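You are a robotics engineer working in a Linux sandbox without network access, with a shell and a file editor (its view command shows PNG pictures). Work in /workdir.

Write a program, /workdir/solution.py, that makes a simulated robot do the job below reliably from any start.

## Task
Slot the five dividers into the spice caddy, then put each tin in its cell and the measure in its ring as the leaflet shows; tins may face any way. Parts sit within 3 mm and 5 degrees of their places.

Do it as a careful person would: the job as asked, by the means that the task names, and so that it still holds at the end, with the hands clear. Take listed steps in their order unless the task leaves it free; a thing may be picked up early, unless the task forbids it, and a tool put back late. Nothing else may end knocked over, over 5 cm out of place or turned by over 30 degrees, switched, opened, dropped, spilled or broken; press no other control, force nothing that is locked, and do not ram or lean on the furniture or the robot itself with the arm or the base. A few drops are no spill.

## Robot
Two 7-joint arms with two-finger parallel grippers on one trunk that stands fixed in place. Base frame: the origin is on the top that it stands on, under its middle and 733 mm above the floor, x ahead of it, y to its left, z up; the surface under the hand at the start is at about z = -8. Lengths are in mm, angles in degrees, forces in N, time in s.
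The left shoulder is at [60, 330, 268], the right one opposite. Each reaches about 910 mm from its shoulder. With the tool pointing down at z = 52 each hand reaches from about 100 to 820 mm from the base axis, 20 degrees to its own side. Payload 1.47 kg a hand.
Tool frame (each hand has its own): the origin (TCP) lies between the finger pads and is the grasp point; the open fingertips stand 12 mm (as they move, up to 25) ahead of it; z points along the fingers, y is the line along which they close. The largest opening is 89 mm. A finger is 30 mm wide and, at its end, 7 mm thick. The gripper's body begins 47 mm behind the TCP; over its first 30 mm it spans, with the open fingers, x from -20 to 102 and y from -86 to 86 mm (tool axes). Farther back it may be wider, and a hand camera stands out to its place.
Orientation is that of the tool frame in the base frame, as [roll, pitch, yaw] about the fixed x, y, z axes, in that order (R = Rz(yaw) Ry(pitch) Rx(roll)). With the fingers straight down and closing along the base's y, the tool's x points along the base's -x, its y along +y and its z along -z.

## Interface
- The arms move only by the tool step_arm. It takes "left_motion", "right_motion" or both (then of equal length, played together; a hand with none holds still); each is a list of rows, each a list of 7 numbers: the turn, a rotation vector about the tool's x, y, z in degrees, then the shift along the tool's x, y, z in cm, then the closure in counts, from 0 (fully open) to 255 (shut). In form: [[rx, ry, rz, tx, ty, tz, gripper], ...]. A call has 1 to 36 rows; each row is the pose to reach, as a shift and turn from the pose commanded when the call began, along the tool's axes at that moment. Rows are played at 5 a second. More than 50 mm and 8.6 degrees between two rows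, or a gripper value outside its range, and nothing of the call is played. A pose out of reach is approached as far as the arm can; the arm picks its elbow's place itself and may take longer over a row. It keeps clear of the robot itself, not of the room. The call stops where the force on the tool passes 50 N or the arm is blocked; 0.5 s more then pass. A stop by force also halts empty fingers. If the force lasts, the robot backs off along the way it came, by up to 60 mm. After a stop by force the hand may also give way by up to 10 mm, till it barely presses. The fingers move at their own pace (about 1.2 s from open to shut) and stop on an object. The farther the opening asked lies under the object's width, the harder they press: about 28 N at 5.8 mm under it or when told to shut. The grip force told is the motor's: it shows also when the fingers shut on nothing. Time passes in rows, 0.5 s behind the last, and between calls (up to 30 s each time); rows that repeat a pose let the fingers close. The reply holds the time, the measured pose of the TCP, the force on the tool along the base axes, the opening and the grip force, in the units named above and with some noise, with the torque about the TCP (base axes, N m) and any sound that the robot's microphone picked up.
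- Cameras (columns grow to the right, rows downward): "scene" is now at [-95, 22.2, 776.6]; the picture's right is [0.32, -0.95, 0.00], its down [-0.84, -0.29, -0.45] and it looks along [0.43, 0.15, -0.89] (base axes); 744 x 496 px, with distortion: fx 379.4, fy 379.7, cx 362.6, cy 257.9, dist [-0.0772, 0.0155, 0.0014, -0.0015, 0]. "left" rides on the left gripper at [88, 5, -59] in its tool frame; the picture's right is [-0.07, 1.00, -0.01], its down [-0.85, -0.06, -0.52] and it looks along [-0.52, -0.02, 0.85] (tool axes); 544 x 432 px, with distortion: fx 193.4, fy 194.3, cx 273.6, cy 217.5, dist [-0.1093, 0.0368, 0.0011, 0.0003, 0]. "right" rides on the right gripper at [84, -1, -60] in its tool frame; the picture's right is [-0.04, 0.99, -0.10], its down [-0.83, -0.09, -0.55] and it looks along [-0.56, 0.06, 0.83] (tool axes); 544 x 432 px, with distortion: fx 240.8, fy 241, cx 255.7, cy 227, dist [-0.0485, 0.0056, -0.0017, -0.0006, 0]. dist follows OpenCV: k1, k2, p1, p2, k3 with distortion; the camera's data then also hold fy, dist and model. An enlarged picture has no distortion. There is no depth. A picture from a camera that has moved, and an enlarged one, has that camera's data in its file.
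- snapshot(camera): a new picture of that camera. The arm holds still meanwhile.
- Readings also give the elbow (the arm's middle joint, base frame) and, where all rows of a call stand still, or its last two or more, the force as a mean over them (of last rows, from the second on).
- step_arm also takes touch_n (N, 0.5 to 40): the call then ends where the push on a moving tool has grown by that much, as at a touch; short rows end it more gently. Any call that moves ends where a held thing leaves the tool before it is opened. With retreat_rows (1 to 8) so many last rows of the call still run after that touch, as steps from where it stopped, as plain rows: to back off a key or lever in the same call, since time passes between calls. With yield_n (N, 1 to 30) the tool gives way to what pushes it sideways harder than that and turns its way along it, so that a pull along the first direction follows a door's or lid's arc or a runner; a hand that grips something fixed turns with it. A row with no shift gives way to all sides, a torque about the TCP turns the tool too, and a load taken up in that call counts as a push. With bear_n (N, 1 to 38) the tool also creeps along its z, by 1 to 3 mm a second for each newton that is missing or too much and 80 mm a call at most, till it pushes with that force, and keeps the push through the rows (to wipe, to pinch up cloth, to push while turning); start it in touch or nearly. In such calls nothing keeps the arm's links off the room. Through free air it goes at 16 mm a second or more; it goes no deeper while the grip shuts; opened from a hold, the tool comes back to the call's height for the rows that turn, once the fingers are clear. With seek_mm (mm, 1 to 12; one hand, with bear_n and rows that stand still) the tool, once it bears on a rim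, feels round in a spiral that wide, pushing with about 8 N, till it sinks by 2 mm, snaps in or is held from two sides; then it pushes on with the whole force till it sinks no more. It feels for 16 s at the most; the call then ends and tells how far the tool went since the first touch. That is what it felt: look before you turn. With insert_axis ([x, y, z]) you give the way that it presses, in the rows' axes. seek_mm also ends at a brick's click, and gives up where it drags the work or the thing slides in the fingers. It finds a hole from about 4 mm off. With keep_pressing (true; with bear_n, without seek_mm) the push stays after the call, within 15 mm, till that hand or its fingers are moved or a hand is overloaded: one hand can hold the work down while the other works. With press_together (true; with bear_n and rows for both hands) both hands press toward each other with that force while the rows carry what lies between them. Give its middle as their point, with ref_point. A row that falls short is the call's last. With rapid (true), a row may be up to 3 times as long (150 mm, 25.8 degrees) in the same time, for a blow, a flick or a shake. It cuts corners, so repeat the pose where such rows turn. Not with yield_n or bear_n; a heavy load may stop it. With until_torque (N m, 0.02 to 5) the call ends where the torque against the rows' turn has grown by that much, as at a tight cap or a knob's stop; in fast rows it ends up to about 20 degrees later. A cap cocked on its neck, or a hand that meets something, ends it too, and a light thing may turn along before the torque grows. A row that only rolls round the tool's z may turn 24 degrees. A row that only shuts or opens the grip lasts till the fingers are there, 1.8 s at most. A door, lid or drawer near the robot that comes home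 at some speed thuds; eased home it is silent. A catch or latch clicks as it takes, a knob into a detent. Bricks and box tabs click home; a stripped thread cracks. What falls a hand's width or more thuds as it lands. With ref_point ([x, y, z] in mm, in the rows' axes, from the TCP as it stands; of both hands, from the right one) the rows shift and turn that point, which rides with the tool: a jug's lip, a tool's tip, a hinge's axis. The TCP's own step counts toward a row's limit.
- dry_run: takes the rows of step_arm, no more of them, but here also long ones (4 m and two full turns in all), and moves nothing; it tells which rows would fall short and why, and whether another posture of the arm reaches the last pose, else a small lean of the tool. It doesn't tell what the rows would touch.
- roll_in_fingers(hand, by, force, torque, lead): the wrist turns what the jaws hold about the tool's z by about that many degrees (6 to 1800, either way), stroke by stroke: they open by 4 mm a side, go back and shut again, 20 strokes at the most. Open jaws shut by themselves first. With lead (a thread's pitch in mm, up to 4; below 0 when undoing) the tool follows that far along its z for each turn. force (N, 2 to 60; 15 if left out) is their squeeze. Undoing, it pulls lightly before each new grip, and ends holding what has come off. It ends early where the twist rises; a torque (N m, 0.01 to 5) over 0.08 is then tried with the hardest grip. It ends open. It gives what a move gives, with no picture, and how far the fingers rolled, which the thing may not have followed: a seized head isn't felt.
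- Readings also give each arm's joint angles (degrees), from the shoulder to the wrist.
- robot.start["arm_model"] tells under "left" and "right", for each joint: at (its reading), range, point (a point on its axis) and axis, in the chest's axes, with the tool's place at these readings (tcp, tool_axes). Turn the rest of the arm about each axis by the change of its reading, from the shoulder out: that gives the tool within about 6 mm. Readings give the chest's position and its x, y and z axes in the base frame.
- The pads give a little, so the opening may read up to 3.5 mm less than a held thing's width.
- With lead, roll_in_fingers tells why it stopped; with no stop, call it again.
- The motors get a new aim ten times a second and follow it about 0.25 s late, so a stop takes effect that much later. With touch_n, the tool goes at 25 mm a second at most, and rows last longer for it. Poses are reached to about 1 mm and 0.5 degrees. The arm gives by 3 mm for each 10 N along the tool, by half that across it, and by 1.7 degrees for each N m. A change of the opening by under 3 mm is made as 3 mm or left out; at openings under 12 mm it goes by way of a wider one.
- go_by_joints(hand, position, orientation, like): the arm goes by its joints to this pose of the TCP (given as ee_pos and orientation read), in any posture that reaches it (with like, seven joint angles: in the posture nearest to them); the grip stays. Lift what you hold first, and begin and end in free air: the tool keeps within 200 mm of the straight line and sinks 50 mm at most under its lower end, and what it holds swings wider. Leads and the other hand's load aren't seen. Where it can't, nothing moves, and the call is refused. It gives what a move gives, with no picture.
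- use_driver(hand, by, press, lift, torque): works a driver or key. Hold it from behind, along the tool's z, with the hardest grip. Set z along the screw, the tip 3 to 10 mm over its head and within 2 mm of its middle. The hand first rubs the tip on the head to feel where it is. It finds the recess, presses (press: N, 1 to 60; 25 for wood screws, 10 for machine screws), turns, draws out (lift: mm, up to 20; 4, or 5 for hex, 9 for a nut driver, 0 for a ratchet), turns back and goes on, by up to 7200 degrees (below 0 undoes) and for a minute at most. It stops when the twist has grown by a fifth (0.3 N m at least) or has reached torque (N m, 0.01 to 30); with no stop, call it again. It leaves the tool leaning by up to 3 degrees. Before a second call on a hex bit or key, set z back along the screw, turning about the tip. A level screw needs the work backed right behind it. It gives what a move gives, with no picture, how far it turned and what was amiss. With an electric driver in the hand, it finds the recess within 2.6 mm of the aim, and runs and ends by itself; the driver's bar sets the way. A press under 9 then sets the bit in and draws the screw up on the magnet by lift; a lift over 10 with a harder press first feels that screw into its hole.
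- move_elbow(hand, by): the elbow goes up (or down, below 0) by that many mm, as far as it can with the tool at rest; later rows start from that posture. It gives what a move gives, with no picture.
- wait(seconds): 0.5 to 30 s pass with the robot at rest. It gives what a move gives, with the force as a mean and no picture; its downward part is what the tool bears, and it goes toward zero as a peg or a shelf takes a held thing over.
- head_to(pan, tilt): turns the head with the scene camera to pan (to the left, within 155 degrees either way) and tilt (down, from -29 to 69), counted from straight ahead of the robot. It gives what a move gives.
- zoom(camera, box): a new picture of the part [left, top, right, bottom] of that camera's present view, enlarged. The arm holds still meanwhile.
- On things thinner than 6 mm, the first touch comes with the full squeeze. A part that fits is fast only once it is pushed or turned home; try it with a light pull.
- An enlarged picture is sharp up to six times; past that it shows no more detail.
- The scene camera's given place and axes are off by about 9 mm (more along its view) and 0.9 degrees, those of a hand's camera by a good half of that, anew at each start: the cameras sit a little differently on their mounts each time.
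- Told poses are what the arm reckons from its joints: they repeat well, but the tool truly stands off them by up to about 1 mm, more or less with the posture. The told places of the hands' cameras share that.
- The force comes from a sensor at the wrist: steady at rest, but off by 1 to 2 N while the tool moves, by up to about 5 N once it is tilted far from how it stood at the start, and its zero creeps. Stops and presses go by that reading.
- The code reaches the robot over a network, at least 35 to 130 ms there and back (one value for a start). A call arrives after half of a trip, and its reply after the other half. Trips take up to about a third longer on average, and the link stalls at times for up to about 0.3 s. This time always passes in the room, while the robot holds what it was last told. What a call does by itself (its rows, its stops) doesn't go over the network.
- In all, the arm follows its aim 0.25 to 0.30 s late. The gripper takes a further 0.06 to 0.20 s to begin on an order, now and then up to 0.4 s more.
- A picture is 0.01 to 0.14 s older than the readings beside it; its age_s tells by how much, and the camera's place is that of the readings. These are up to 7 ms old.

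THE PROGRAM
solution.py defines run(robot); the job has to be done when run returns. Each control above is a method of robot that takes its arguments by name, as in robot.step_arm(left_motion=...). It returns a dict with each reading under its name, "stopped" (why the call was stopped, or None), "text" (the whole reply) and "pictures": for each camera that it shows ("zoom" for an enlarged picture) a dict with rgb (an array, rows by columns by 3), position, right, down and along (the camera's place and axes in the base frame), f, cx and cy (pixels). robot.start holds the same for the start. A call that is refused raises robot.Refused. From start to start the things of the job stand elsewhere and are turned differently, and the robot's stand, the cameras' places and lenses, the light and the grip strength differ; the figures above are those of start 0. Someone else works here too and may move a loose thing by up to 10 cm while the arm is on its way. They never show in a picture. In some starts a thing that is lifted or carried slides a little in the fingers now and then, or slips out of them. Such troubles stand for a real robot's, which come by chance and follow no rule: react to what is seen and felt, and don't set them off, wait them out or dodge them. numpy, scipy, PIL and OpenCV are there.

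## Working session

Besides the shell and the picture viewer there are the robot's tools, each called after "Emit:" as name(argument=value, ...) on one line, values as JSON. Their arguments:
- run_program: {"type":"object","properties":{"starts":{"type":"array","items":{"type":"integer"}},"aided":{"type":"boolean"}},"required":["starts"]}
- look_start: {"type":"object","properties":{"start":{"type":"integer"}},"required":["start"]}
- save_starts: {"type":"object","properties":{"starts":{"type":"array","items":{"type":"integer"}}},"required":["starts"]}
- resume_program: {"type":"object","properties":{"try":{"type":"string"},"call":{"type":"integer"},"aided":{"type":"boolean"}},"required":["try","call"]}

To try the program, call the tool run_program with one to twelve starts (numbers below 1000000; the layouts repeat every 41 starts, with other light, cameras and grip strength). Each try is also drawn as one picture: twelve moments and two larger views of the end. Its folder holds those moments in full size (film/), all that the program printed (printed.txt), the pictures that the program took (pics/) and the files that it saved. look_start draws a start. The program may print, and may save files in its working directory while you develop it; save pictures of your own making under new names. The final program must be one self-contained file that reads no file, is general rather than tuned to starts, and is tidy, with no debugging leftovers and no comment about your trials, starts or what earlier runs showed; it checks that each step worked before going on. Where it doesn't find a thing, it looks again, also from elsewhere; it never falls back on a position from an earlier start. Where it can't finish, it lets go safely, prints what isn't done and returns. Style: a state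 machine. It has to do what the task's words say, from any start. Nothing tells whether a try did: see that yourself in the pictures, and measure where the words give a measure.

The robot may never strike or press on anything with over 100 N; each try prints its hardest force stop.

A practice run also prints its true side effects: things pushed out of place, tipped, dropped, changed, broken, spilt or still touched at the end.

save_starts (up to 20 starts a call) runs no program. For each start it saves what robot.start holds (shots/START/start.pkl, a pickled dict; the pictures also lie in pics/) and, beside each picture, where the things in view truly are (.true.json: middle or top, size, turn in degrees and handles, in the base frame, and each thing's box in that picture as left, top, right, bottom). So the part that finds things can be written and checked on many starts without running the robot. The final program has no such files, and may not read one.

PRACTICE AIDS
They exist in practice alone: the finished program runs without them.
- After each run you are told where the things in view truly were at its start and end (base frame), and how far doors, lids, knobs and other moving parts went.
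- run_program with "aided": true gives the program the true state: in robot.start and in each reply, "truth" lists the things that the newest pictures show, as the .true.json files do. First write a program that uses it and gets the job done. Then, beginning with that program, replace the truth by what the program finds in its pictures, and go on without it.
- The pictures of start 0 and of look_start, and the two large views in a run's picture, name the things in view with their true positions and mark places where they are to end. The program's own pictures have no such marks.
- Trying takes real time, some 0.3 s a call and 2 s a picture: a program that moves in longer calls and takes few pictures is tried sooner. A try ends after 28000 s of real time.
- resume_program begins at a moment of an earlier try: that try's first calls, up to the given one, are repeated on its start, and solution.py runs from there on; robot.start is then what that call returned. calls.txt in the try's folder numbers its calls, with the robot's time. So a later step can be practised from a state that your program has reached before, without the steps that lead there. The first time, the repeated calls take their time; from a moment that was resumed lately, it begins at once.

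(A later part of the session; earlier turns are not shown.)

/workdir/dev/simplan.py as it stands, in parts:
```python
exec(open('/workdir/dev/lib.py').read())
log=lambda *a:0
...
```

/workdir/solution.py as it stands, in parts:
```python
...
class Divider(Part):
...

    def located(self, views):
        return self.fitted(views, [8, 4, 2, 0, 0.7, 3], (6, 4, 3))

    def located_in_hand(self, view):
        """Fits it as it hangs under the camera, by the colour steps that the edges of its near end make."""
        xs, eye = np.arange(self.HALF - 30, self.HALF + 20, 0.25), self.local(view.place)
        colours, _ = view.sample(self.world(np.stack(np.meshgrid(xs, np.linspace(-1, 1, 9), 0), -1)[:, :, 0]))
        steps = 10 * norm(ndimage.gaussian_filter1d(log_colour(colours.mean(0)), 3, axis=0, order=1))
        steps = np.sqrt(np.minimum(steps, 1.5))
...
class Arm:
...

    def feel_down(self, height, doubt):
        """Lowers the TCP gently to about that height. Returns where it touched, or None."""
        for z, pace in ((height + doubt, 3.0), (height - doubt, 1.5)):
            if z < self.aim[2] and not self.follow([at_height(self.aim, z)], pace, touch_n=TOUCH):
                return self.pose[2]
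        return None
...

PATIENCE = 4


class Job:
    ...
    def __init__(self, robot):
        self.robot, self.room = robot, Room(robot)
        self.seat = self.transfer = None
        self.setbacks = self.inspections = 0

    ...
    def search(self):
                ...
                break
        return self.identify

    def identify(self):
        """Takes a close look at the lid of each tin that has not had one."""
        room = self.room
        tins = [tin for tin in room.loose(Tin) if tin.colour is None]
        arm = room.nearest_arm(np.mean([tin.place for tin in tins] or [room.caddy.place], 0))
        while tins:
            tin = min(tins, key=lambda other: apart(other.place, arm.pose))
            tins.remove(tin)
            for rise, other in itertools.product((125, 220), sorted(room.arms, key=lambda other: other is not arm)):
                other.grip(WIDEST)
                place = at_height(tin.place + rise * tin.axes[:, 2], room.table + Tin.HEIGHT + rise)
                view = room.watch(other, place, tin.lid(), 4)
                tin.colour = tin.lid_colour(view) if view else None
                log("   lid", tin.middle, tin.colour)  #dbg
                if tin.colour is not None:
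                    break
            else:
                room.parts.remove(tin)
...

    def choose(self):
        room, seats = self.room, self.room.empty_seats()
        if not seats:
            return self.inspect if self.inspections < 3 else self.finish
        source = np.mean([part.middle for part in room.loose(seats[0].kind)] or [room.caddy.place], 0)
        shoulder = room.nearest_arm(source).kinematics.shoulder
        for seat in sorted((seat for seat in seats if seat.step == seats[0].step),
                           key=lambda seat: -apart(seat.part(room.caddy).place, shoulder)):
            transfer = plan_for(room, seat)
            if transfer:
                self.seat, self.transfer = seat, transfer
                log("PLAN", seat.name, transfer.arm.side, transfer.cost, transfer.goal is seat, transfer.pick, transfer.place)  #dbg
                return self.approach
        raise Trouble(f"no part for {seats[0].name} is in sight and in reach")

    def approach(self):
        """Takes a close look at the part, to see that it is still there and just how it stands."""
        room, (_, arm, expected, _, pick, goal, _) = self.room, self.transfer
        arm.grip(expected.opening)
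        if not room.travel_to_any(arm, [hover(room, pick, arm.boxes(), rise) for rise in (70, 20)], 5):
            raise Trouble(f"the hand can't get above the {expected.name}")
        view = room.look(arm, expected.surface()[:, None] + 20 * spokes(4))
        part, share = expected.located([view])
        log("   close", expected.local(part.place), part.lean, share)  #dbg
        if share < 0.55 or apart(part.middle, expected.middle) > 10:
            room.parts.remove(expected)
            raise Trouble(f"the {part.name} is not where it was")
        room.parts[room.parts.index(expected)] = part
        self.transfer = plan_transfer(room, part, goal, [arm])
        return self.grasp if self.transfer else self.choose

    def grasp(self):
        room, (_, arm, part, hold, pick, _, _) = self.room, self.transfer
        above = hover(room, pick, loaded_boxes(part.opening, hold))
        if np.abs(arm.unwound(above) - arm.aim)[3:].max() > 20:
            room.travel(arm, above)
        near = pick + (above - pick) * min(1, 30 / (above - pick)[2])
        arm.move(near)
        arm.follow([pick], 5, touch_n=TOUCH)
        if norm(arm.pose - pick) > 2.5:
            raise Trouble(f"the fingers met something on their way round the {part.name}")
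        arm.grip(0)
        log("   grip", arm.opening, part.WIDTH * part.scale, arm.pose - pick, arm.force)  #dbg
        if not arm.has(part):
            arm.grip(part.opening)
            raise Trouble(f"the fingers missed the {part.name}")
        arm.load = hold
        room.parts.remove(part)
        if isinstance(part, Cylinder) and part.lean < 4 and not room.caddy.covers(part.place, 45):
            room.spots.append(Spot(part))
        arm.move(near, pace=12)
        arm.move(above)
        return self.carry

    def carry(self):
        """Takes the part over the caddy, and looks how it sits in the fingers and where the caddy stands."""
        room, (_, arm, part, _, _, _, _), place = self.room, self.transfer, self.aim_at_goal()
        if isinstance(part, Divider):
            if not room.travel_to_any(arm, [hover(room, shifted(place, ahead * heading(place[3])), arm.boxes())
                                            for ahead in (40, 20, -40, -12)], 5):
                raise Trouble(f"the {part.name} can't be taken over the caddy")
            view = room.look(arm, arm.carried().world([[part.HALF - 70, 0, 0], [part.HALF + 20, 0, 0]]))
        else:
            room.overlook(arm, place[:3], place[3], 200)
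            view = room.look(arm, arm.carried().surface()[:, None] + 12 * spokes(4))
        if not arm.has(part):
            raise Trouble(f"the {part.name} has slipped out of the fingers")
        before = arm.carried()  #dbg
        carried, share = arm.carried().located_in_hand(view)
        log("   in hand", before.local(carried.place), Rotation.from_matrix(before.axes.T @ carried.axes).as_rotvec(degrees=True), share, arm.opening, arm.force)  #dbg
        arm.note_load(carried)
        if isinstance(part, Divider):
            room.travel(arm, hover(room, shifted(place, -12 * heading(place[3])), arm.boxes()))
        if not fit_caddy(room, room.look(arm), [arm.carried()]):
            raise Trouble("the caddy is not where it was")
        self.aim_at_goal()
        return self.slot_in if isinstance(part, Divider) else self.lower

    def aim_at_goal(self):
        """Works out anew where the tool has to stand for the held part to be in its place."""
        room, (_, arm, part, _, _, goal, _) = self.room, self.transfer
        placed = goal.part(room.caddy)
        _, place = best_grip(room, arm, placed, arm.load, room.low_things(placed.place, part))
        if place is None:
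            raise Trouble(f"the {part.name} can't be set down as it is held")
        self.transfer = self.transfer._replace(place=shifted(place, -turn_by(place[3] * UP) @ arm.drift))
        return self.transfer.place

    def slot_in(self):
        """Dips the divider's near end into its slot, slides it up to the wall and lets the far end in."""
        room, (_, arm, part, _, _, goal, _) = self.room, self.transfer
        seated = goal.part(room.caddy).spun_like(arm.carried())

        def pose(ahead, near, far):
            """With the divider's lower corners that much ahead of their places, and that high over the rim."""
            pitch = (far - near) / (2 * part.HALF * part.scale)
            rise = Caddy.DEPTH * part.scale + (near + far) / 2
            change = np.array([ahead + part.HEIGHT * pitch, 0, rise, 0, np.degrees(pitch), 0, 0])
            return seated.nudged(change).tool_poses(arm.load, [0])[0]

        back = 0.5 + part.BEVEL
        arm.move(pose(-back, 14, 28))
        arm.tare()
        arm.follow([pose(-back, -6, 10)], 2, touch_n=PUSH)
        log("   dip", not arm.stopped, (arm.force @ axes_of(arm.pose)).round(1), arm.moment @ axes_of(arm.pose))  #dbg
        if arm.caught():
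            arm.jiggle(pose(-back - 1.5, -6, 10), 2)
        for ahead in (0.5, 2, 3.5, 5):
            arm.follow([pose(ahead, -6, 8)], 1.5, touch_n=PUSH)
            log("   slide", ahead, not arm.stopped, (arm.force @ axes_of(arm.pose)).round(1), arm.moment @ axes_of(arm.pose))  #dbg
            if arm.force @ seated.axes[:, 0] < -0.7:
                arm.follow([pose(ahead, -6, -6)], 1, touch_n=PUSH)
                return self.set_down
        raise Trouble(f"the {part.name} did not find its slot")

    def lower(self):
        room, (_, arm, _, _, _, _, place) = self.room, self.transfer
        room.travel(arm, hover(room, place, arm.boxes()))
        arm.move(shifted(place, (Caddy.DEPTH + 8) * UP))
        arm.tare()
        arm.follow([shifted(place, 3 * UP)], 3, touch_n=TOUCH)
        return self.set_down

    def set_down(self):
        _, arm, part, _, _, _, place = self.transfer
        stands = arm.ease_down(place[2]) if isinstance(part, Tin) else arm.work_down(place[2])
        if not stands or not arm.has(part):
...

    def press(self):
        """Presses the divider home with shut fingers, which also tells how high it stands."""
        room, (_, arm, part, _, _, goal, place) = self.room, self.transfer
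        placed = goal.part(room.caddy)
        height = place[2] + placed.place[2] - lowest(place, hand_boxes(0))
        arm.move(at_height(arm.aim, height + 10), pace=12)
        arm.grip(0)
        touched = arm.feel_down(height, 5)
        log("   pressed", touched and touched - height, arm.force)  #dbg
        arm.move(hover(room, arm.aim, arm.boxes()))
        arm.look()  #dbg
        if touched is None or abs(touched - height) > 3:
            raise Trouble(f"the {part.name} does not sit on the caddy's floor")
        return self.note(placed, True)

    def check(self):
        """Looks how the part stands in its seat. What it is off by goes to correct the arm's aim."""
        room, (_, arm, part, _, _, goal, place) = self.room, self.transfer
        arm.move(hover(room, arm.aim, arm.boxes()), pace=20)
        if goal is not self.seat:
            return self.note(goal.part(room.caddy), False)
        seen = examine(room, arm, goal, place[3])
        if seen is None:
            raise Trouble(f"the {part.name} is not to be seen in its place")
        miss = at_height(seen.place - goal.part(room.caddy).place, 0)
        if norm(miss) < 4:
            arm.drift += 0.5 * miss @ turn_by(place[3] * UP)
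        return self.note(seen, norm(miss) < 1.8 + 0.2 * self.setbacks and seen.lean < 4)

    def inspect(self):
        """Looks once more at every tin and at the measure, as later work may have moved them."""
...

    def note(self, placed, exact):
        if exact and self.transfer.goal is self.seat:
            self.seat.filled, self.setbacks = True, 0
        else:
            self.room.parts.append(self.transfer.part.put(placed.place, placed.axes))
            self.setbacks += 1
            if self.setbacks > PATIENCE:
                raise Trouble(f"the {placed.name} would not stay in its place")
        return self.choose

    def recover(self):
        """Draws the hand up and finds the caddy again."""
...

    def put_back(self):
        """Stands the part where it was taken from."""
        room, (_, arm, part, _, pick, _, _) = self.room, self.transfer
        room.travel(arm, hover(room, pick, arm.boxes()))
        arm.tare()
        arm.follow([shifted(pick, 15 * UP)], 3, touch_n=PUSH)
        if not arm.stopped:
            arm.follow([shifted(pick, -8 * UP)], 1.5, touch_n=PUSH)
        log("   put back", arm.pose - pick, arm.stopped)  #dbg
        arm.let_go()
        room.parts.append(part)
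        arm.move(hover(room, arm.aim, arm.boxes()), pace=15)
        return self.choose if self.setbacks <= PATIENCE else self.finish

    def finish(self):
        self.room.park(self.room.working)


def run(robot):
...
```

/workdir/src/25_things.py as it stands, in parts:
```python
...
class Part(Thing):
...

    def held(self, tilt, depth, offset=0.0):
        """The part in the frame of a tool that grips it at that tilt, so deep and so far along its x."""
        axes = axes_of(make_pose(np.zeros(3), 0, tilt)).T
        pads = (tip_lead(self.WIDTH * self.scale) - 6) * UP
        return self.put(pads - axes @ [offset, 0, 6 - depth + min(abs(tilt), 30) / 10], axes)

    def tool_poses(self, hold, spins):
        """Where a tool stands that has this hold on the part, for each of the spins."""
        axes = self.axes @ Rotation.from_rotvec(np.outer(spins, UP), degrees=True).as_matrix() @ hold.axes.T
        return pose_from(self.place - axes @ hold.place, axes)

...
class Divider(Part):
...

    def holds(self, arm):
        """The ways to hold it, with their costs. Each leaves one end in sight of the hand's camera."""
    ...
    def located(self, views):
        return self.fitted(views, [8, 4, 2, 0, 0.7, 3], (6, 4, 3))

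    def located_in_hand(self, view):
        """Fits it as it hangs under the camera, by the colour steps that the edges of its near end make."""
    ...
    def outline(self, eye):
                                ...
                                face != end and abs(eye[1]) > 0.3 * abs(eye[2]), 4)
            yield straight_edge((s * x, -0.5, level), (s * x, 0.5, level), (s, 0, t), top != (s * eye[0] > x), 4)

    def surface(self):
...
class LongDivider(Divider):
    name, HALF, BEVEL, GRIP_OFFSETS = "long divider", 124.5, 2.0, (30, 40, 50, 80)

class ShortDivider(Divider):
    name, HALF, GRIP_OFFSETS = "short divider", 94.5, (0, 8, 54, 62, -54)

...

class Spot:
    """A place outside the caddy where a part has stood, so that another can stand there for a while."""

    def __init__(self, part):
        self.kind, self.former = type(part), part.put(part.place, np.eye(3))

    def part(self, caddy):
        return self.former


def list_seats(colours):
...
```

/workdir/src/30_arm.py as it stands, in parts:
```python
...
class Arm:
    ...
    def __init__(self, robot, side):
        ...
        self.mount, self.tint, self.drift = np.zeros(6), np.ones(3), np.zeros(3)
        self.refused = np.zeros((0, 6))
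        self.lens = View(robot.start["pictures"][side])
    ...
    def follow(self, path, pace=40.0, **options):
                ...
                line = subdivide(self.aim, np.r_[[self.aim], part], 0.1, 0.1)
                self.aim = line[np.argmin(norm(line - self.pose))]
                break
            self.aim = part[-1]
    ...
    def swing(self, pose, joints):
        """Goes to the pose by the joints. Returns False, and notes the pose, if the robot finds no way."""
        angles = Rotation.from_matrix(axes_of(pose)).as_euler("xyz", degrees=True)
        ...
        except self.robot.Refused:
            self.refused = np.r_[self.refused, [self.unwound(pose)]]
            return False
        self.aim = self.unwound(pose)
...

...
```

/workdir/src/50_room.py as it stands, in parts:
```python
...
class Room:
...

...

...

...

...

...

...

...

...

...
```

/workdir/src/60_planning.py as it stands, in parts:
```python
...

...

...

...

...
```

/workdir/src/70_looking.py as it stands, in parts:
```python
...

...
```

```bash
cd /workdir && cat dev/simplan.py; cat > /tmp/e.py <<'EOF'
exec(open('/workdir/dev/ed.py').read())
sub('30',"""                self.aim = line[np.argmin(norm(line - self.pose))]
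""","""                self.aim = self.pose + np.clip(min(line - self.pose, key=norm), -0.7, 0.7)
""")
redef('30','would_see','')
redef('25','located_in_hand','',0)
redef('25','held','''
    def held(self, tilt, depth, offset=0.0):
        """The part in the frame of a tool that grips it at that tilt, so deep and so far off its middle.

        The part's x points from its middle toward the grip.
        """
        axes = axes_of(make_pose(np.zeros(3), 180 * (offset < 0), tilt)).T
        pads = (tip_lead(self.WIDTH * self.scale) - 6) * UP
        return self.put(pads - axes @ [abs(offset), 0, 6 - depth + min(abs(tilt), 30) / 10], axes)
''')
redef('25','holds','''
    def holds(self):
        """The ways to hold it, with their costs."""
        for tilt, depth, offset in itertools.product((0, 12, -12, 24, -24, 36), (17, 7), self.GRIP_OFFSETS):
            yield abs(tilt) / 8 + (17 - depth) / 3 + abs(offset) / 20, self.held(tilt, depth, offset * self.scale)
''',0)
sub('25','def holds(self, arm):','def holds(self):')
sub('60','part.holds(arm)','part.holds()')
sub('25','(30, 40, 50, 80)','(0, 30, -30, 80, -80)')
sub('25','(0, 8, 54, 62, -54)','(0, 8, -8, 54, -54, 62, -62)')
sub('25','[8, 4, 2, 0, 0.7, 3]','[8, 4, 1.5, 0, 0.5, 3]')
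sub('25',"""            yield straight_edge((s * x, -0.5, level), (s * x, 0.5, level), (s, 0, t), top != (s * eye[0] > x), 4)
""","""            level = min(level, -self.BEVEL)
            yield straight_edge((s * x, -0.5, level), (s * x, 0.5, level), (s, 0, t), top != (s * eye[0] > x), 4)
""")
redef('50','routes','''
    def routes(self, arm, goal):
        """Lists of poses that lead to the goal, from the plainest to the most roundabout."""
        start, goal = arm.aim, arm.unwound(goal)
        yield [goal]
        for rise in (15, 50, 110, 190):
            up, over = (at_height(end, max(start[2], goal[2]) + rise) for end in (start, goal))
            middle = (up + over) / 2
            yield from ([*stops, goal] for stops in ([middle], [up], [over], [up, over], [up, middle, over]))
        chance = np.random.default_rng(0)
        for spread, count in itertools.product(np.linspace(10, 200, 150), (1, 2, 3)):
            stray = chance.normal(size=(count, 6)) * [1, 1, 1, 0.3, 0.2, 0] * spread
            yield [*(np.linspace(start, goal, count + 2)[1:-1] + at_height(stray, np.abs(stray[:, 2]))), goal]
''')
EOF
python3 /tmp/e.py; cat > /tmp/a.py <<'EOF'
exec(open('/workdir/dev/lib.py').read())
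j=state('020_start13',729); print(j.entered)
room=j.room; arm=j.transfer.arm; goal=hover(room,j.transfer.place,arm.boxes()); boxes=arm.boxes()
t=time.time()
for k,route in enumerate(room.routes(arm,goal)):
    postures,reached=arm.kinematics.solve(route); swept=subdivide(arm.joints,postures,2,10)
    if reached.all() and room.headroom(arm.kinematics.poses(swept),boxes).min()>-6:
        l=room.leeway(arm,swept,boxes).min()
        if l>12: print(k,len(route),l,time.time()-t)
EOF
python3 /tmp/a.py
```

```text
exec(open('/workdir/dev/lib.py').read())
log=lambda *a:0
for s in map(int,sys.argv[1:]):
    room=true_room(s); out=[]; t0=time.time()
    for seat in room.seats:
        C=[p for p in room.parts if type(p) is seat.kind and (seat.kind is not Tin or p.true.startswith(seat.colour))]
        if C:
            T=[t for t in (plan_transfer(room,p,seat,room.arms) for p in C[:1]) if t]
            if T:
                t=T[0]; room.working=t.arm; out.append(f"{t.arm.side[0]}{t.place[4]:.0f}"+(f"@{t.hold.local([0,0,18])[0]:.0f}" if "div" in seat.name else "")+(f"/{t.cost:.0f}" if t.cost>9 else ''))
            else:
                who=lambda x:''.join(a.side[0] for a in room.arms if any(best_grip(room,a,x,h,room.low_things(x.place,C[0]))[0]<1e9 for _,h in C[0].holds(a)))
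                out.append(f"NONE({who(C[0])}>{who(seat.part(room.caddy))})")
            room.parts.remove(C[0])
        seat.filled=True
    print(s,' '.join(out).replace('-0','0'),f'{time.time()-t0:.0f}s',flush=True)
(729, 'put_back')
```

```bash
cd /workdir && cat > /tmp/e.py <<'EOF'
exec(open('/workdir/dev/ed.py').read())
redef('50','get_to','''
    def get_to(self, arm, goal):
        """Takes the arm to a pose above the work, by the first route that is clear. Returns whether there was one."""
        if self.working not in (None, arm):
            self.park(self.working)
        self.working = arm
        if norm(arm.unwound(goal) - arm.aim) < 0.5:
            return True
        boxes = arm.boxes()
        ends = np.r_[[arm.joints], arm.kinematics.solve([goal])[0]]
        tightest = self.leeway(arm, ends, boxes).min() - 2
        dip = min(self.headroom(arm.kinematics.poses(ends), boxes).min(), 0) - 6
        for gap, route in itertools.product((18, 8), self.routes(arm, goal)):
            if arm.barred(route).any():
                continue
            postures, reached = arm.kinematics.solve(route)
            swept = subdivide(arm.joints, postures, 2, 10)
            if (reached.all() and self.headroom(arm.kinematics.poses(swept), boxes).min() > dip
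                    and self.leeway(arm, swept, boxes).min() > min(gap, tightest)):
                if len(route) > 1: log("  route", gap, np.array(route).round().tolist())  #dbg
                return all(arm.swing(*stage) for stage in zip(route, postures)) or self.get_to(arm, goal)
        log("  NO ROUTE", arm.aim, goal)  #dbg
        arm.bar(goal)
        return False
''')
sub('30',"""            self.refused = np.r_[self.refused, [self.unwound(pose)]]
""","""            self.bar(pose)
""")
redef('30','barred','''
    def bar(self, pose):
        self.unreached = np.r_[self.unreached, [self.unwound(pose)]]

    def barred(self, poses):
        """Which of the poses lie close to one to which there was no way."""
        return np.any(norm(self.unwound(poses)[:, None] - self.unreached) < 20, 1)
''')
sub('30',"self.refused = np.zeros((0, 6))","self.unreached = np.zeros((0, 6))")
sub('30',"Returns False, and notes the pose, if","Returns False, and bars the pose, if")
sub('50',"""        self.working = arm
        self.travel(arm, self.parking_pose(arm))
""","""        self.working = arm
        if not any(self.get_to(arm, shifted(self.parking_pose(arm), rise * UP)) for rise in (0, 25, -25, 50)):
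            raise Trouble(f"the {arm.side} arm can't be parked")
""")
sub('50',"self.parts, self.seats, self.spots = [], [], []","self.parts, self.seats, self.footings = [], [], []")
sub('50','''    def seated(self, kind=Part):''','''    def move_caddy(self, caddy):
        """Notes a new place for the caddy and for the loose parts in it."""
        for part in self.parts:
            if self.caddy.covers(part.middle):
                part.place = caddy.world(self.caddy.local(part.place))
                part.axes = caddy.axes @ self.caddy.axes.T @ part.axes
        self.caddy = caddy

    def seated(self, kind=Part):''')
redef('50','parts_for','''
    def parts_for(self, seat):
        if seat.colour is None:
            return self.loose(seat.kind)
        tins, seats = [tin for tin in self.loose(Tin) if tin.colour is not None], self.empty_seats(Tin)
        pairs = match_colours([tin.colour for tin in tins], [other.colour for other in seats]) if tins else []
        return [tins[i] for i, j in pairs if seats[j] is seat]

    def unidentified(self):
        return [tin for tin in self.loose(Tin) if tin.colour is None]

    def footing(self, part):
        """A list with the level spot outside the caddy on which the part stands or lies, if it does."""
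        spot = at_height(part.middle, part.surface()[:, 2].min())
        level = abs(wrap(part.lean, 90)) < 4 and spot[2] < self.table + 10
        return [spot] if level and not self.caddy.covers(spot, 45) else []

    def free_places(self, part):
        """The spots and seats in which the part could stand for a while."""
        feet = self.footing(part) + self.footings if isinstance(part, Cylinder) else []
        goals = [Spot(type(part), foot) for foot in feet] + self.empty_seats(type(part))
        return [goal for goal in goals if all(other is part for other in self.in_the_way(goal.part(self.caddy)))]
''')
redef('25','Spot','''
class Spot:
    """A level place outside the caddy, where a part can stand for a while."""

    def __init__(self, kind, foot):
        self.kind, self.foot = kind, foot

    def part(self, caddy):
        return self.kind(self.foot + self.kind.HEIGHT * caddy.scale * UP, np.eye(3), caddy.scale)
''')
sub('70',"""        room.caddy = caddy
    return room.caddy is caddy""","""        room.move_caddy(caddy)
    return room.caddy is caddy""")
sub('70','''def fit_caddy(room, view, hiding):
    """Fits the caddy to a picture in which some things hide parts of it. Returns whether it was in its place."""
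    view = view.without(hiding + room.seated(Cylinder))
    caddy, share = room.caddy.fitted(''','''def fit_caddy(room, view, hiding, guess=None):
    """Fits the caddy to a picture in which some things hide parts of it. Returns whether it fits."""
    view = view.without(hiding + room.seated(Cylinder))
    caddy, share = (guess or room.caddy).fitted(''')
redef('70','relocate_caddy','''
def relocate_caddy(room, arm):
    """Looks for the caddy from high above, as it may have been moved."""
    former = room.caddy
    for turn in (0, 60, -60):
        room.overlook(arm, former.place, arm.outward(former.place) + turn, 330)
        hiding = [arm.carried()] if arm.load else []
        view = room.look(arm, former.corners(110))
        if fit_caddy(room, view, hiding):
            return
        guess = find_caddy([view.without(hiding)], former.place, 320, former.scale)
        guess.axes = turn_by(UP * (former.yaw + wrap(guess.yaw - former.yaw, 180)))
        log("   caddy sought", guess.place, guess.yaw)  #dbg
        if fit_caddy(room, view, hiding, guess):
            return
    raise Trouble("the caddy is not to be found")
''')
sub('60',"""    gaps = clearance(poses, hand, obstacles)
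    leeway = room.leeway(arm, arm.kinematics.solve(poses)[0], hand)
    costs = 20 * np.exp(-gaps / 2) + 20 * np.exp(-leeway / 10) + (arm.twist(poses) / 110) ** 2 + np.abs(poses[:, 5]) / 8
""","""    gaps, joints = clearance(poses, hand, obstacles), arm.kinematics.solve(poses)[0]
    costs = (20 * np.exp(-gaps / 2) + 20 * np.exp(-room.leeway(arm, joints, hand) / 10) + np.abs(poses[:, 5]) / 8
             + (arm.twist(poses) / 110) ** 2 + (np.maximum(np.abs(joints[:, 0]) - 85, 0) / 8) ** 2)
""")
EOF
python3 /tmp/e.py; grep -c "route" runs/020*/log.txt; sed -i 's/holds(a)/holds()/' dev/simplan.py; python3 - <<'EOF'
exec(open('/workdir/dev/lib.py').read())
for t in truth(10): print(t['name'],t['centre'],t['yaw'],t['tilt'])
EOF
```

```text
runs/020_start12/log.txt:3
runs/020_start13/log.txt:3
runs/020_start22/log.txt:1
runs/020_start37/log.txt:0
runs/020_start4/log.txt:0
runs/020_start8/log.txt:0
bamboo spice caddy [585.0, -37.0, -163.0] 77.0 0
long caddy divider [469.0, -449.0, -163.0] 165.0 0
long caddy divider [480.0, -408.0, -163.0] 165.0 0
short caddy divider [491.0, -368.0, -163.0] 165.0 0
short caddy divider [502.0, -327.0, -163.0] 165.0 0
short caddy divider [513.0, -287.0, -163.0] 165.0 0
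caraway tin [545.0, 296.0, -150.0] 46.0 0
cayenne tin [704.0, 346.0, -150.0] 93.0 0
cinnamon tin [460.0, 233.0, -150.0] 70.0 0
fennel tin [619.0, 284.0, -150.0] 47.0 0
garlic tin [485.0, 382.0, -150.0] 94.0 0
juniper tin [680.0, 197.0, -150.0] 71.0 0
nigella tin [631.0, 358.0, -150.0] 48.0 0
oregano tin [554.0, 363.0, -156.0] -16.0 89
paprika tin [692.0, 272.0, -150.0] 72.0 0
poppy tin [472.0, 308.0, -150.0] 49.0 0
```

```bash
cd /workdir && cat > dev/lids.py <<'EOF'
exec(open('/workdir/dev/lib.py').read())
def traits(colours):
    tones = log_colour(np.array(colours)); hues = tones - tones.mean(1, keepdims=True)
    return np.c_[hues / np.sqrt(norm(hues)[:, None] + 0.15), 0.6 * tones.max(1)]
D=pickle.load(open('/workdir/dev/lids.pkl','rb')) if os.path.exists('/workdir/dev/lids.pkl') else {}
for run in sys.argv[1:]:
    n=[s[0] for s in states(run) if s[1]=='choose']
    if not n: continue
    j=state(run,n[0]); tins=[t for t in j.room.loose(Tin) if t.colour is not None]; P=[s.colour for s in j.room.empty_seats(Tin)]
    T=truth(int(run.split('start')[1])%41)
    seen=np.array([t.colour for t in tins]); C=norm(traits(seen)[:,None]-traits(P))**2; r,c=linear_sum_assignment(C); best=C[r,c].sum(); m=[]
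    for i,k in zip(r,c):
        C2=C.copy(); C2[i,k]=9; a,b=linear_sum_assignment(C2); m.append((round(C2[a,b].sum()-best,3),NAMES[k]))
    wrong=[(NAMES[k],NAMES[C[i].argmin()]) for i,k in zip(r,c) if C[i].argmin()!=k]
    print(run,len(tins),round(best,3),sorted(m)[:4],'nearest differs:',wrong)
    D[run]=(seen,c,np.array(P))
pickle.dump(D,open('/workdir/dev/lids.pkl','wb'))
ims=[]
for run in sys.argv[1:]:
    if run not in D: continue
    seen,c,P=D[run]; S=np.zeros((12,3)); S[c]=seen
    ims.append(np.kron(np.array([S,P,np.zeros((12,3))]),np.ones((22,40,1)))[:50])
show(ims,2)
EOF
python3 dev/lids.py $(ls runs | grep ^020)
```

```text
020_start12 12 0.177 [(np.float64(0.111), 'cayenne'), (np.float64(0.111), 'turmeric'), (np.float64(0.219), 'garlic'), (np.float64(0.219), 'poppy')] nearest differs: []
020_start13 12 0.215 [(np.float64(0.086), 'cayenne'), (np.float64(0.086), 'turmeric'), (np.float64(0.174), 'garlic'), (np.float64(0.174), 'poppy')] nearest differs: []
020_start22 12 0.664 [(np.float64(0.152), 'cayenne'), (np.float64(0.152), 'turmeric'), (np.float64(0.195), 'garlic'), (np.float64(0.195), 'poppy')] nearest differs: [('sumac', 'garlic')]
020_start37 12 0.605 [(np.float64(0.123), 'cayenne'), (np.float64(0.123), 'turmeric'), (np.float64(0.197), 'garlic'), (np.float64(0.197), 'poppy')] nearest differs: [('turmeric', 'garlic')]
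020_start4 12 0.231 [(np.float64(0.113), 'cayenne'), (np.float64(0.113), 'turmeric'), (np.float64(0.212), 'garlic'), (np.float64(0.212), 'poppy')] nearest differs: [('cayenne', 'turmeric')]
020_start8 12 0.365 [(np.float64(0.115), 'cayenne'), (np.float64(0.115), 'turmeric'), (np.float64(0.227), 'garlic'), (np.float64(0.227), 'poppy')] nearest differs: [('cayenne', 'turmeric'), ('paprika', 'cayenne')]
```

View /tmp/m.png

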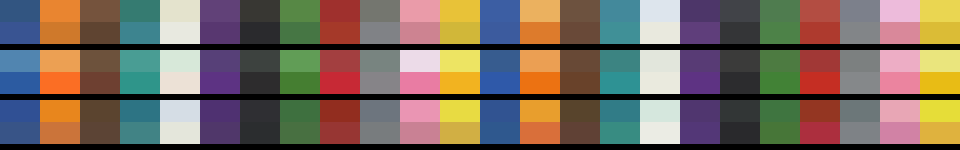

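```bash
cd /workdir && cat > /tmp/a.py <<'EOF'
exec(open('/workdir/dev/lib.py').read())
ims=[]
for run in ('020_start22','020_start37','020_start13'):
    arms,L=views_of(run); L={l.call:l for l in L}
    for l in open(f'/workdir/runs/{run}/log.txt'):
        if ' lid ' in l:
            n=[float(x) for x in re.findall(r'-?\d+\.?\d*',l)]
            if max(n[-3:])>165:
                v=L[int(n[0])](); ims.append(label(cv2.resize(v.rgb,None,fx=.4,fy=.4,interpolation=cv2.INTER_AREA),np.median(v.rgb[150:280,200:340],(0,1)).astype(int)))
show(ims,6)
EOF
python3 /tmp/a.py
```

```text
(no output)
```

View /tmp/m.png

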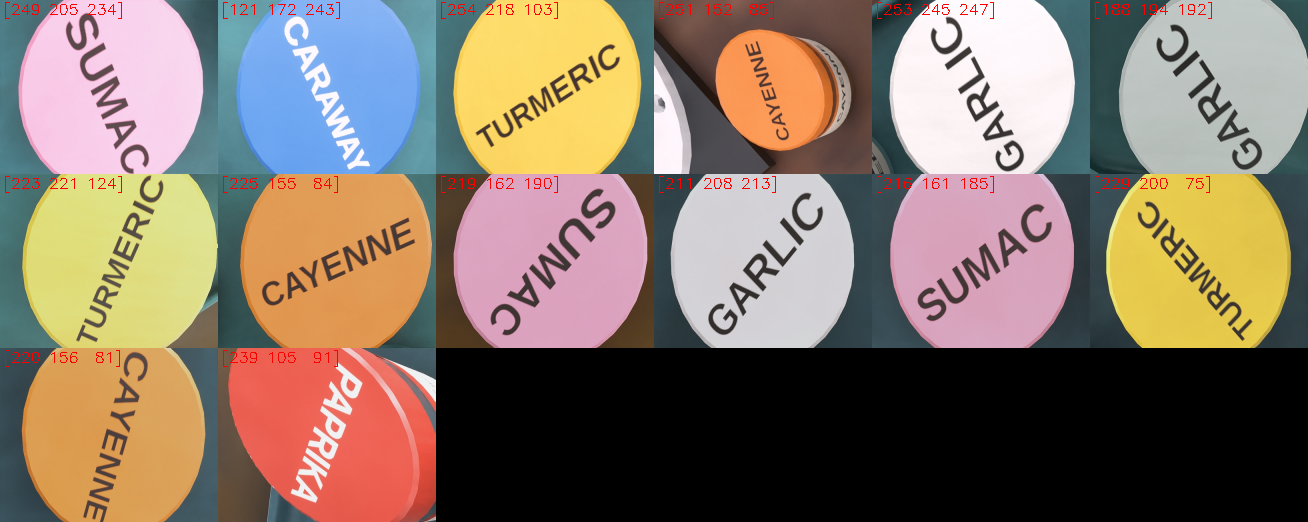

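```bash
cd /workdir && cat > /tmp/e.py <<'EOF'
exec(open('/workdir/dev/ed.py').read())
redef('25','located','''
    def located(self, views):
        """Fits it where it is thought to be. A fit counts only if the pictures show an end of it."""
        part, share = self.fitted(views, [8, 4, 1.5, 0, 0.5, 3], (6, 4, 3))
        matches = [part.edges_in(view, 2) for view in views]
        ends = sum(np.sum(edges.found[np.abs(points[:, 0]) == self.HALF]) for points, edges in matches)
        return part, share * (ends >= 3)
''',0)
redef('50','low_things','''
    def low_things(self, near, absent=()):
        """Points on the caddy and on the parts round a place."""
        parts = [part for part in self.parts + self.seated() if part not in absent and apart(part.place, near) < 300]
        return np.concatenate([thing.surface() for thing in [self.caddy] + parts])
''')
sub('60','"cost arm part hold pick goal place")','"cost arm part hold pick goal place final")\nDETOUR = 10.0')
redef('60','plan_transfer','''
def cheapest(transfers):
    return min(filter(None, transfers), key=lambda transfer: transfer.cost, default=None)


def plan_transfer(room, part, goals, arms, absent=(), final=True):
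    """The best way for one of the arms to take the part to one of the goals in one grip, or None.

    goals maps seats or spots to what each costs. The absent parts don't count as obstacles.
    """
    best, least, absent = None, np.inf, [part, *absent]
    ends = {goal: goal.part(room.caddy) for goal in goals}
    obstacles = {end: room.low_things(end.place, absent) for end in (part, *ends.values())}
    ways = [(cost + (arm is not room.working), arm, hold) for arm in arms for cost, hold in part.holds()]
    for cost, arm, hold in sorted(ways, key=lambda way: way[0]):
        if cost + min(goals.values(), default=np.inf) + 1 >= least:
            break
        pick_cost, pick = best_grip(room, arm, part, hold, obstacles[part])
        for goal, end in ends.items():
            total = cost + pick_cost + goals[goal]
            if total < least:
                place_cost, place = best_grip(room, arm, end, hold, obstacles[end])
                if total + place_cost < least:
                    least = total + place_cost
                    best = Transfer(least, arm, part, hold, pick, goal, place, final)
    return best


def plan_stopover(room, part, seat=None, absent=(), away_from=None):
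    """A transfer to a free place; if a seat is given, to one from which the part can go on to it."""
    goals = {}
    for goal in room.free_places(part):
        placed = goal.part(room.caddy)
        if away_from and apart(placed.place, away_from.place) < 150:
            continue
        onward = seat and plan_transfer(room, placed, {seat: 0}, room.arms, [part])
        if onward or not seat:
            goals[goal] = DETOUR + (onward.cost if seat else 0) + (7 - goal.step if goal in room.seats else 0)
    return plan_transfer(room, part, goals, room.arms, absent, final=False)


def plan_clearing(room, part):
    """A transfer of a neighbour that keeps the hand from the part."""
    unhindered = plan_stopover(room, part, absent=room.parts)
    if unhindered is None:
        return None
    return cheapest(plan_stopover(room, other, away_from=part) for other in room.parts if other is not part
                    and clearance([unhindered.pick], hand_boxes(part.opening), other.surface())[0] < 2)


def plan_for(room, seat):
    """The next transfer toward filling the seat, or None."""
    parts, intruders = room.parts_for(seat), room.in_the_way(seat.part(room.caddy))
    for intruder in intruders:
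        if intruder not in parts:
            return plan_stopover(room, intruder)
    direct = cheapest(plan_transfer(room, part, {seat: 0}, room.arms) for part in intruders or parts)
    if direct and direct.cost < 1.5 * DETOUR:
        return direct
    return cheapest([direct] + [plan_stopover(room, part, seat) for part in intruders or parts])


def plans(room):
    """Transfers toward the leaflet's next step, the likeliest first; None for those that can't be made.

    Tins that lie on their side are stood up first, so that their lids can be told apart.
    """
    kind, step = room.empty_seats()[0].kind, room.empty_seats()[0].step
    source = np.mean([part.middle for part in room.loose(kind)] or [room.caddy.place], 0)
    shoulder = room.nearest_arm(source).kinematics.shoulder
    seats = sorted((seat for seat in room.empty_seats() if seat.step == step),
                   key=lambda seat: -apart(seat.part(room.caddy).place, shoulder))
    for plan in (plan_stopover, plan_clearing):
        yield from (plan(room, tin) for tin in room.unidentified() if kind is Tin)
    yield from (plan_for(room, seat) for seat in seats)
    yield from (plan_clearing(room, part) for seat in seats for part in room.parts_for(seat))
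''')
redef('60','plan_stopover','',1)
redef('60','plan_for','',1)
redef('50','free_places','''
    def free_places(self, part):
        """The spots and seats in which the part could be stood for a while. A tin's own seat isn't among them."""
        feet = self.footing(part) + self.footings if isinstance(part, Cylinder) else []
        goals = [Spot(type(part), foot) for foot in feet] + [
            seat for seat in self.empty_seats(type(part)) if seat.colour is None or part not in self.parts_for(seat)]
        return [goal for goal in goals
                if all(other is part and part.lean > 45 for other in self.in_the_way(goal.part(self.caddy)))]
''')
EOF
python3 /tmp/e.py; tail -c 300 src/60_planning.py | cat -A | tail -6
cat > /tmp/e.py <<'EOF'
exec(open('/workdir/dev/ed.py').read())
sub('80',"PATIENCE = 4\n","PATIENCE, DETOURS = 5, 10\n")
sub('80',"""        self.seat = self.transfer = None
        self.setbacks = self.inspections = 0""","""        self.transfer = self.origin = None
        self.setbacks = self.detours = self.inspections = 0""")
redef('80','identify','''
    def identify(self):
        """Takes a close look at the lid of each standing tin that has not had one."""
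        room = self.room
        tins = [tin for tin in room.unidentified() if tin.lean < 45]
        arm = room.nearest_arm(np.mean([tin.place for tin in tins] or [room.caddy.place], 0))
        while tins:
            tin = min(tins, key=lambda other: apart(other.place, arm.pose))
            tins.remove(tin)
            for rise, other in itertools.product((125, 220), sorted(room.arms, key=lambda other: other is not arm)):
                if tin.colour is None:
                    other.grip(WIDEST)
                    view = room.watch(other, tin.place + rise * UP, tin.lid(), 4)
                    tin.colour = tin.lid_colour(view) if view else None
                    log("   lid", tin.middle, tin.colour)  #dbg
        return self.choose
''')
redef('80','choose','''
    def choose(self):
        seats = self.room.empty_seats()
        if not seats:
            return self.inspect if self.inspections < 3 else self.finish
        transfer = next(filter(None, plans(self.room)), None)
        if transfer is None or self.detours > DETOURS:
            raise Trouble(f"no part can be brought to the place of {seats[0].name}")
        log("PLAN", transfer.part.name, getattr(transfer.goal, "name", "spot"), transfer.arm.side, transfer.cost, transfer.final, transfer.pick, transfer.place)  #dbg
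        self.transfer = transfer
        return self.approach
''')
redef('80','approach','''
    def approach(self):
        """Takes a close look at the part, to see that it is still there and just how it stands."""
        room, arm, expected = self.room, self.transfer.arm, self.transfer.part
        views, around = [], expected.surface()[:, None] + 20 * spokes(4)
        if isinstance(expected, Divider) or expected.lean > 4:
            arm.grip(WIDEST)
            views = list(filter(None, [room.watch(arm, expected.middle + 200 * UP, around, 4)]))
        slotted = isinstance(expected, Divider) and room.caddy.covers(expected.middle)
        if slotted:
            relocate_caddy(room, arm)
        arm.grip(expected.opening)
        if not room.travel_to_any(arm, [hover(room, self.transfer.pick, arm.boxes(), rise) for rise in (70, 20)], 5):
            raise Trouble(f"the hand can't get above the {expected.name}")
        part, share = (expected, 1.0) if slotted else expected.located(views + [room.look(arm, around)])
        log("   close", expected.local(part.place), part.lean, share)  #dbg
        if share < 0.55 or apart(part.middle, expected.middle) > 10:
            room.parts.remove(expected)
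            raise Trouble(f"the {part.name} is not where it was")
        room.parts[room.parts.index(expected)] = part
        transfer = plan_transfer(room, part, {self.transfer.goal: 0}, [arm], final=self.transfer.final)
        if transfer is None:
            self.detours += 1
            return self.choose
        self.transfer = transfer
        return self.grasp
''')
redef('80','grasp','''
    def grasp(self):
        room, (_, arm, part, hold, pick, *_) = self.room, self.transfer
        above = hover(room, pick, loaded_boxes(part.opening, hold))
        if np.abs(arm.unwound(above) - arm.aim)[3:].max() > 20:
            room.travel(arm, above)
        near = pick + (above - pick) * min(1, 30 / (above - pick)[2])
        arm.move(near)
        arm.follow([pick], 5, touch_n=TOUCH)
        if norm(arm.pose - pick) > 2.5:
            raise Trouble(f"the fingers met something on their way round the {part.name}")
        arm.grip(0)
        log("   grip", arm.opening, part.WIDTH * part.scale, arm.pose - pick, arm.force)  #dbg
        if not arm.has(part):
            arm.grip(part.opening)
            raise Trouble(f"the fingers missed the {part.name}")
        arm.load, self.origin = hold, None if room.caddy.covers(part.middle) else part
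        room.parts.remove(part)
        room.footings += room.footing(part)
        arm.move(near, pace=12)
        arm.move(above)
        return self.carry
''')
redef('80','carry','''
    def carry(self):
        """Takes the part over the caddy, and looks how it sits in the fingers and where the caddy stands."""
        room, arm, part, place = self.room, self.transfer.arm, self.transfer.part, self.aim_at_goal()
        if isinstance(part, Cylinder):
            room.overlook(arm, place[:3], place[3], 200)
            view = room.look(arm, arm.carried().surface()[:, None] + 12 * spokes(4))
            before = arm.carried()  #dbg
            carried, share = arm.carried().located_in_hand(view)
            log("   in hand", before.local(carried.place), Rotation.from_matrix(before.axes.T @ carried.axes).as_rotvec(degrees=True), share, arm.opening, arm.force)  #dbg
            if share > 0.4:
                arm.note_load(carried)
        elif not room.travel_to_any(arm, [hover(room, shifted(place, ahead * heading(place[3])), arm.boxes(), rise)
                                          for rise in (110, 20) for ahead in (-12, 0, 30)], 5):
            raise Trouble(f"the {part.name} can't be taken over the caddy")
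        if not arm.has(part):
            raise Trouble(f"the {part.name} has slipped out of the fingers")
        if not fit_caddy(room, room.look(arm), [arm.carried()]):
            relocate_caddy(room, arm)
        room.travel(arm, hover(room, self.aim_at_goal(), arm.boxes()))
        return self.slot_in if isinstance(part, Divider) else self.lower
''')
redef('80','aim_at_goal','''
    def aim_at_goal(self):
        """Works out anew where the tool has to stand for the held part to be in its place."""
        room, arm = self.room, self.transfer.arm
        placed = self.transfer.goal.part(room.caddy)
        _, place = best_grip(room, arm, placed, arm.load, room.low_things(placed.place))
        if place is None:
            raise Trouble(f"the {placed.name} can't be set down as it is held")
        self.transfer = self.transfer._replace(place=shifted(place, -turn_by(place[3] * UP) @ arm.drift))
        return self.transfer.place
''')
redef('80','slot_in','''
    def slot_in(self):
        """Dips the divider's near end into its slot, slides it up to the wall and lets the far end in."""
        arm = self.transfer.arm
        seated = self.transfer.goal.part(self.room.caddy).spun_like(arm.carried())

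        def pose(ahead, near, far):
            """With the divider's lower corners that much ahead of their places, and that high over the rim."""
            pitch = (far - near) / (2 * seated.HALF * seated.scale)
            rise = Caddy.DEPTH * seated.scale + (near + far) / 2
            change = np.array([ahead + seated.HEIGHT * pitch, 0, rise, 0, np.degrees(pitch), 0, 0])
            return seated.nudged(change).tool_poses(arm.load, [0])[0]

        arm.move(pose(-2, 14, 28))
        arm.tare()
        arm.follow([pose(-2, -6, 10)], 2, touch_n=PUSH)
        log("   dip", not arm.stopped, (arm.force @ axes_of(arm.pose)).round(1), arm.moment @ axes_of(arm.pose))  #dbg
        for radius in (2, 3):
            if arm.caught():
                arm.jiggle(pose(-1 - radius, -6, 10), radius)
                log("   dip jiggled", not arm.stopped, (arm.force @ axes_of(arm.pose)).round(1), arm.moment @ axes_of(arm.pose))  #dbg
        for ahead in () if arm.caught() else (0.5, 2, 3.5, 5):
            arm.follow([pose(ahead, -6, 8)], 1.5, touch_n=PUSH)
            log("   slide", ahead, not arm.stopped, (arm.force @ axes_of(arm.pose)).round(1), arm.moment @ axes_of(arm.pose))  #dbg
            if arm.force @ seated.axes[:, 0] < -0.7:
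                arm.follow([pose(ahead, -6, -6)], 1, touch_n=PUSH)
                return self.set_down
        raise Trouble(f"the {seated.name} did not find its slot")
''')
redef('80','lower','''
    def lower(self):
        arm, place = self.transfer.arm, self.transfer.place
        arm.move(shifted(place, (Caddy.DEPTH + 8) * UP))
        arm.tare()
        arm.follow([shifted(place, 3 * UP)], 3, touch_n=TOUCH)
        return self.set_down
''')
sub('80',"        _, arm, part, _, _, _, place = self.transfer\n        stands","        arm, part, place = self.transfer.arm, self.transfer.part, self.transfer.place\n        stands")
redef('80','press','''
    def press(self):
        """Presses the divider home with shut fingers, which also tells how high it stands."""
        room, arm, place = self.room, self.transfer.arm, self.transfer.place
        placed = self.transfer.goal.part(room.caddy)
        height = place[2] + placed.place[2] - lowest(place, hand_boxes(0))
        arm.move(at_height(arm.aim, height + 10), pace=12)
        arm.grip(0)
        touched = arm.feel_down(height, 6)
        log("   pressed", touched and touched - height, arm.force)  #dbg
        arm.move(hover(room, arm.aim, arm.boxes()))
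        arm.look()  #dbg
        return self.note(placed, touched is not None and abs(touched - height) < 2.5)
''')
redef('80','check','''
    def check(self):
        """Looks how the part stands in its seat. What it is off by goes to correct the arm's aim."""
        room, (_, arm, part, _, _, goal, place, final) = self.room, self.transfer
        arm.move(hover(room, arm.aim, arm.boxes()), pace=20)
        if not final:
            return self.note(goal.part(room.caddy), False)
        seen = examine(room, arm, goal, place[3])
        if seen is None:
            raise Trouble(f"the {part.name} is not to be seen in its place")
        miss = at_height(seen.place - goal.part(room.caddy).place, 0)
        if norm(miss) < 4:
            arm.drift += 0.5 * miss @ turn_by(place[3] * UP)
        return self.note(seen, norm(miss) < min(1.8 + 0.2 * self.detours, 2.4) and seen.lean < 4)
''')
redef('80','note','''
    def note(self, placed, exact):
        """Counts the seat as filled, or the part as one that is still to be moved."""
        if exact and self.transfer.final:
            self.transfer.goal.filled = True
            self.setbacks = self.detours = 0
        else:
            self.room.parts.append(self.transfer.part.put(placed.place, placed.axes))
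            self.detours += 1
        return self.identify
''')
redef('80','put_back','''
    def put_back(self):
        """Stands the part where it was taken from, or else in a free place."""
        room, arm = self.room, self.transfer.arm
        ends = [goal.part(room.caddy) for goal in room.free_places(self.transfer.part)]
        if self.origin:
            ends.insert(0 if self.origin.lean < 4 else len(ends), self.origin)
        for placed in ends:
            _, pose = best_grip(room, arm, placed, arm.load, room.low_things(placed.place))
            if pose is not None and room.get_to(arm, hover(room, pose, arm.boxes())):
                arm.tare()
                arm.feel_down(pose[2] + 3, 12, PUSH)
                log("   put back", arm.pose - pose, bool(arm.stopped))  #dbg
                arm.let_go()
                arm.move(hover(room, arm.aim, arm.boxes()), pace=15)
                return self.note(placed, False) if self.setbacks <= PATIENCE else self.finish
        raise Trouble(f"there is no place to put the {arm.load.name} down")
''')
sub('30','def feel_down(self, height, doubt):','def feel_down(self, height, doubt, push=TOUCH):')
sub('30','pace, touch_n=TOUCH):\n                return self.pose[2]','pace, touch_n=push):\n                return self.pose[2]')
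EOF
python3 /tmp/e.py; python3 dev/build.py; python3 -m pyflakes solution.py | head
```

```text
    for plan in (plan_stopover, plan_clearing):$
        yield from (plan(room, tin) for tin in room.unidentified() if kind is Tin)$
    yield from (plan_for(room, seat) for seat in seats)$
    yield from (plan_clearing(room, part) for seat in seats for part in room.parts_for(seat))$
$
$
2058 lines
python3.13: No module named pyflakes
```

```bash
cd /workdir && cat > /tmp/e.py <<'EOF'
exec(open('/workdir/dev/ed.py').read())
sub('80',"""arm.boxes(), rise)
                                          for rise in (110, 20) for ahead in (-12, 0, 30)], 5):""","""arm.boxes())
                                          for ahead in (-12, 0)], 5):""")
sub('80',"""            return self.carry if apart(former.place, room.caddy.place) > 8 else self.put_back
""","""            again = apart(former.place, room.caddy.place) > 8 or isinstance(arm.load, Cylinder) and self.setbacks % 2
            return self.carry if again else self.put_back
""")
sub('50','''on which the part stands or lies, if it does."""''','''on which a cylinder stands or lies, if it does."""''')
sub('50',"level = abs(wrap(part.lean, 90)) < 4 and","level = isinstance(part, Cylinder) and abs(wrap(part.lean, 90)) < 4 and")
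sub('50',"""        feet = self.footing(part) + self.footings if isinstance(part, Cylinder) else []
""","""        feet = [] if isinstance(part, Divider) else self.footing(part) + self.footings
""")
EOF
python3 /tmp/e.py; cat > dev/simlie.py <<'EOF'
exec(open('/workdir/dev/lib.py').read())
log=lambda *a:0
def play(room,until):
    out=[]
    while until in room.empty_seats() and len(out)<14:
        t=next(filter(None,plans(room)),None)
        if t is None: out.append('NONE'); break
        room.working=t.arm; room.parts.remove(t.part); room.footings+=room.footing(t.part); p=t.goal.part(room.caddy)
        if t.final: t.goal.filled=True
        else: q=t.part.put(p.place,p.axes); q.colour=q.true; room.parts.append(q)
        if not t.final: out.append(f"{t.arm.side[0]}{'L' if t.part.lean>45 else 'n'}{t.pick[4]:.0f}>{t.place[4]:.0f}{'S' if isinstance(t.goal,Spot) else 'C'}/{t.cost:.0f}")
        if not any(p.lean>45 for p in room.parts): break
    return out
rng=np.random.default_rng(int(sys.argv[1]))
for run in sys.argv[2:]:
    N=[s[0] for s in states(run) if s[1]=='choose']
    for rep in range(5):
        room=state(run,N[0]).room
        for a in room.arms: a.unreached=np.zeros((0,6))
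        room.footings=[]; done=rng.integers(0,10)
        for p in room.parts: p.true=p.colour
        for seat in room.seats[:5+done]:
            p=room.parts_for(seat)[0]; room.parts.remove(p); room.footings+=room.footing(p); seat.filled=True
        seat=room.empty_seats()[0]; tin=room.parts_for(seat)[0]; room.parts.remove(tin); room.footings+=room.footing(tin)
        foot=tin.world(-UP*tin.HEIGHT)
        for k in range(300):
            ax=turn_by(UP*rng.uniform(0,360))@turn_by([0,90,0]); q=tin.put(foot+rng.uniform(0,70)*heading(rng.uniform(0,360))+UP*22*tin.scale+ax[:,2]*28*tin.scale,ax)
            if not room.in_the_way(q): break
        q.colour=None; room.parts.append(q); t0=time.time()
        print(run,done,q.middle[:2].round(),round(wrap(bearing(ax[:,2])-room.nearest_arm(q.middle).outward(q.middle))),*play(room,seat),f'{time.time()-t0:.0f}s',flush=True)
EOF
python3 dev/build.py; (timeout 550 python3 dev/simlie.py 0 020_start4 020_start13 020_start8 > /tmp/o1 2>&1 &); timeout 550 python3 dev/simlie.py 1 020_start12 020_start22 020_start37; cat /tmp/o1
```

```text
2059 lines
Traceback (most recent call last):
  File "/workdir/dev/simlie.py", line 18, in <module>
    room=state(run,N[0]).room
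         ~~~~~^^^^^^^^^^
  File "<string>", line 125, in state
TypeError: Transfer.__new__() missing 1 required positional argument: 'final'Traceback (most recent call last):
  File "/workdir/dev/simlie.py", line 18, in <module>
    room=state(run,N[0]).room
         ~~~~~^^^^^^^^^^
  File "<string>", line 125, in state
TypeError: Transfer.__new__() missing 1 required positional argument: 'final'
```

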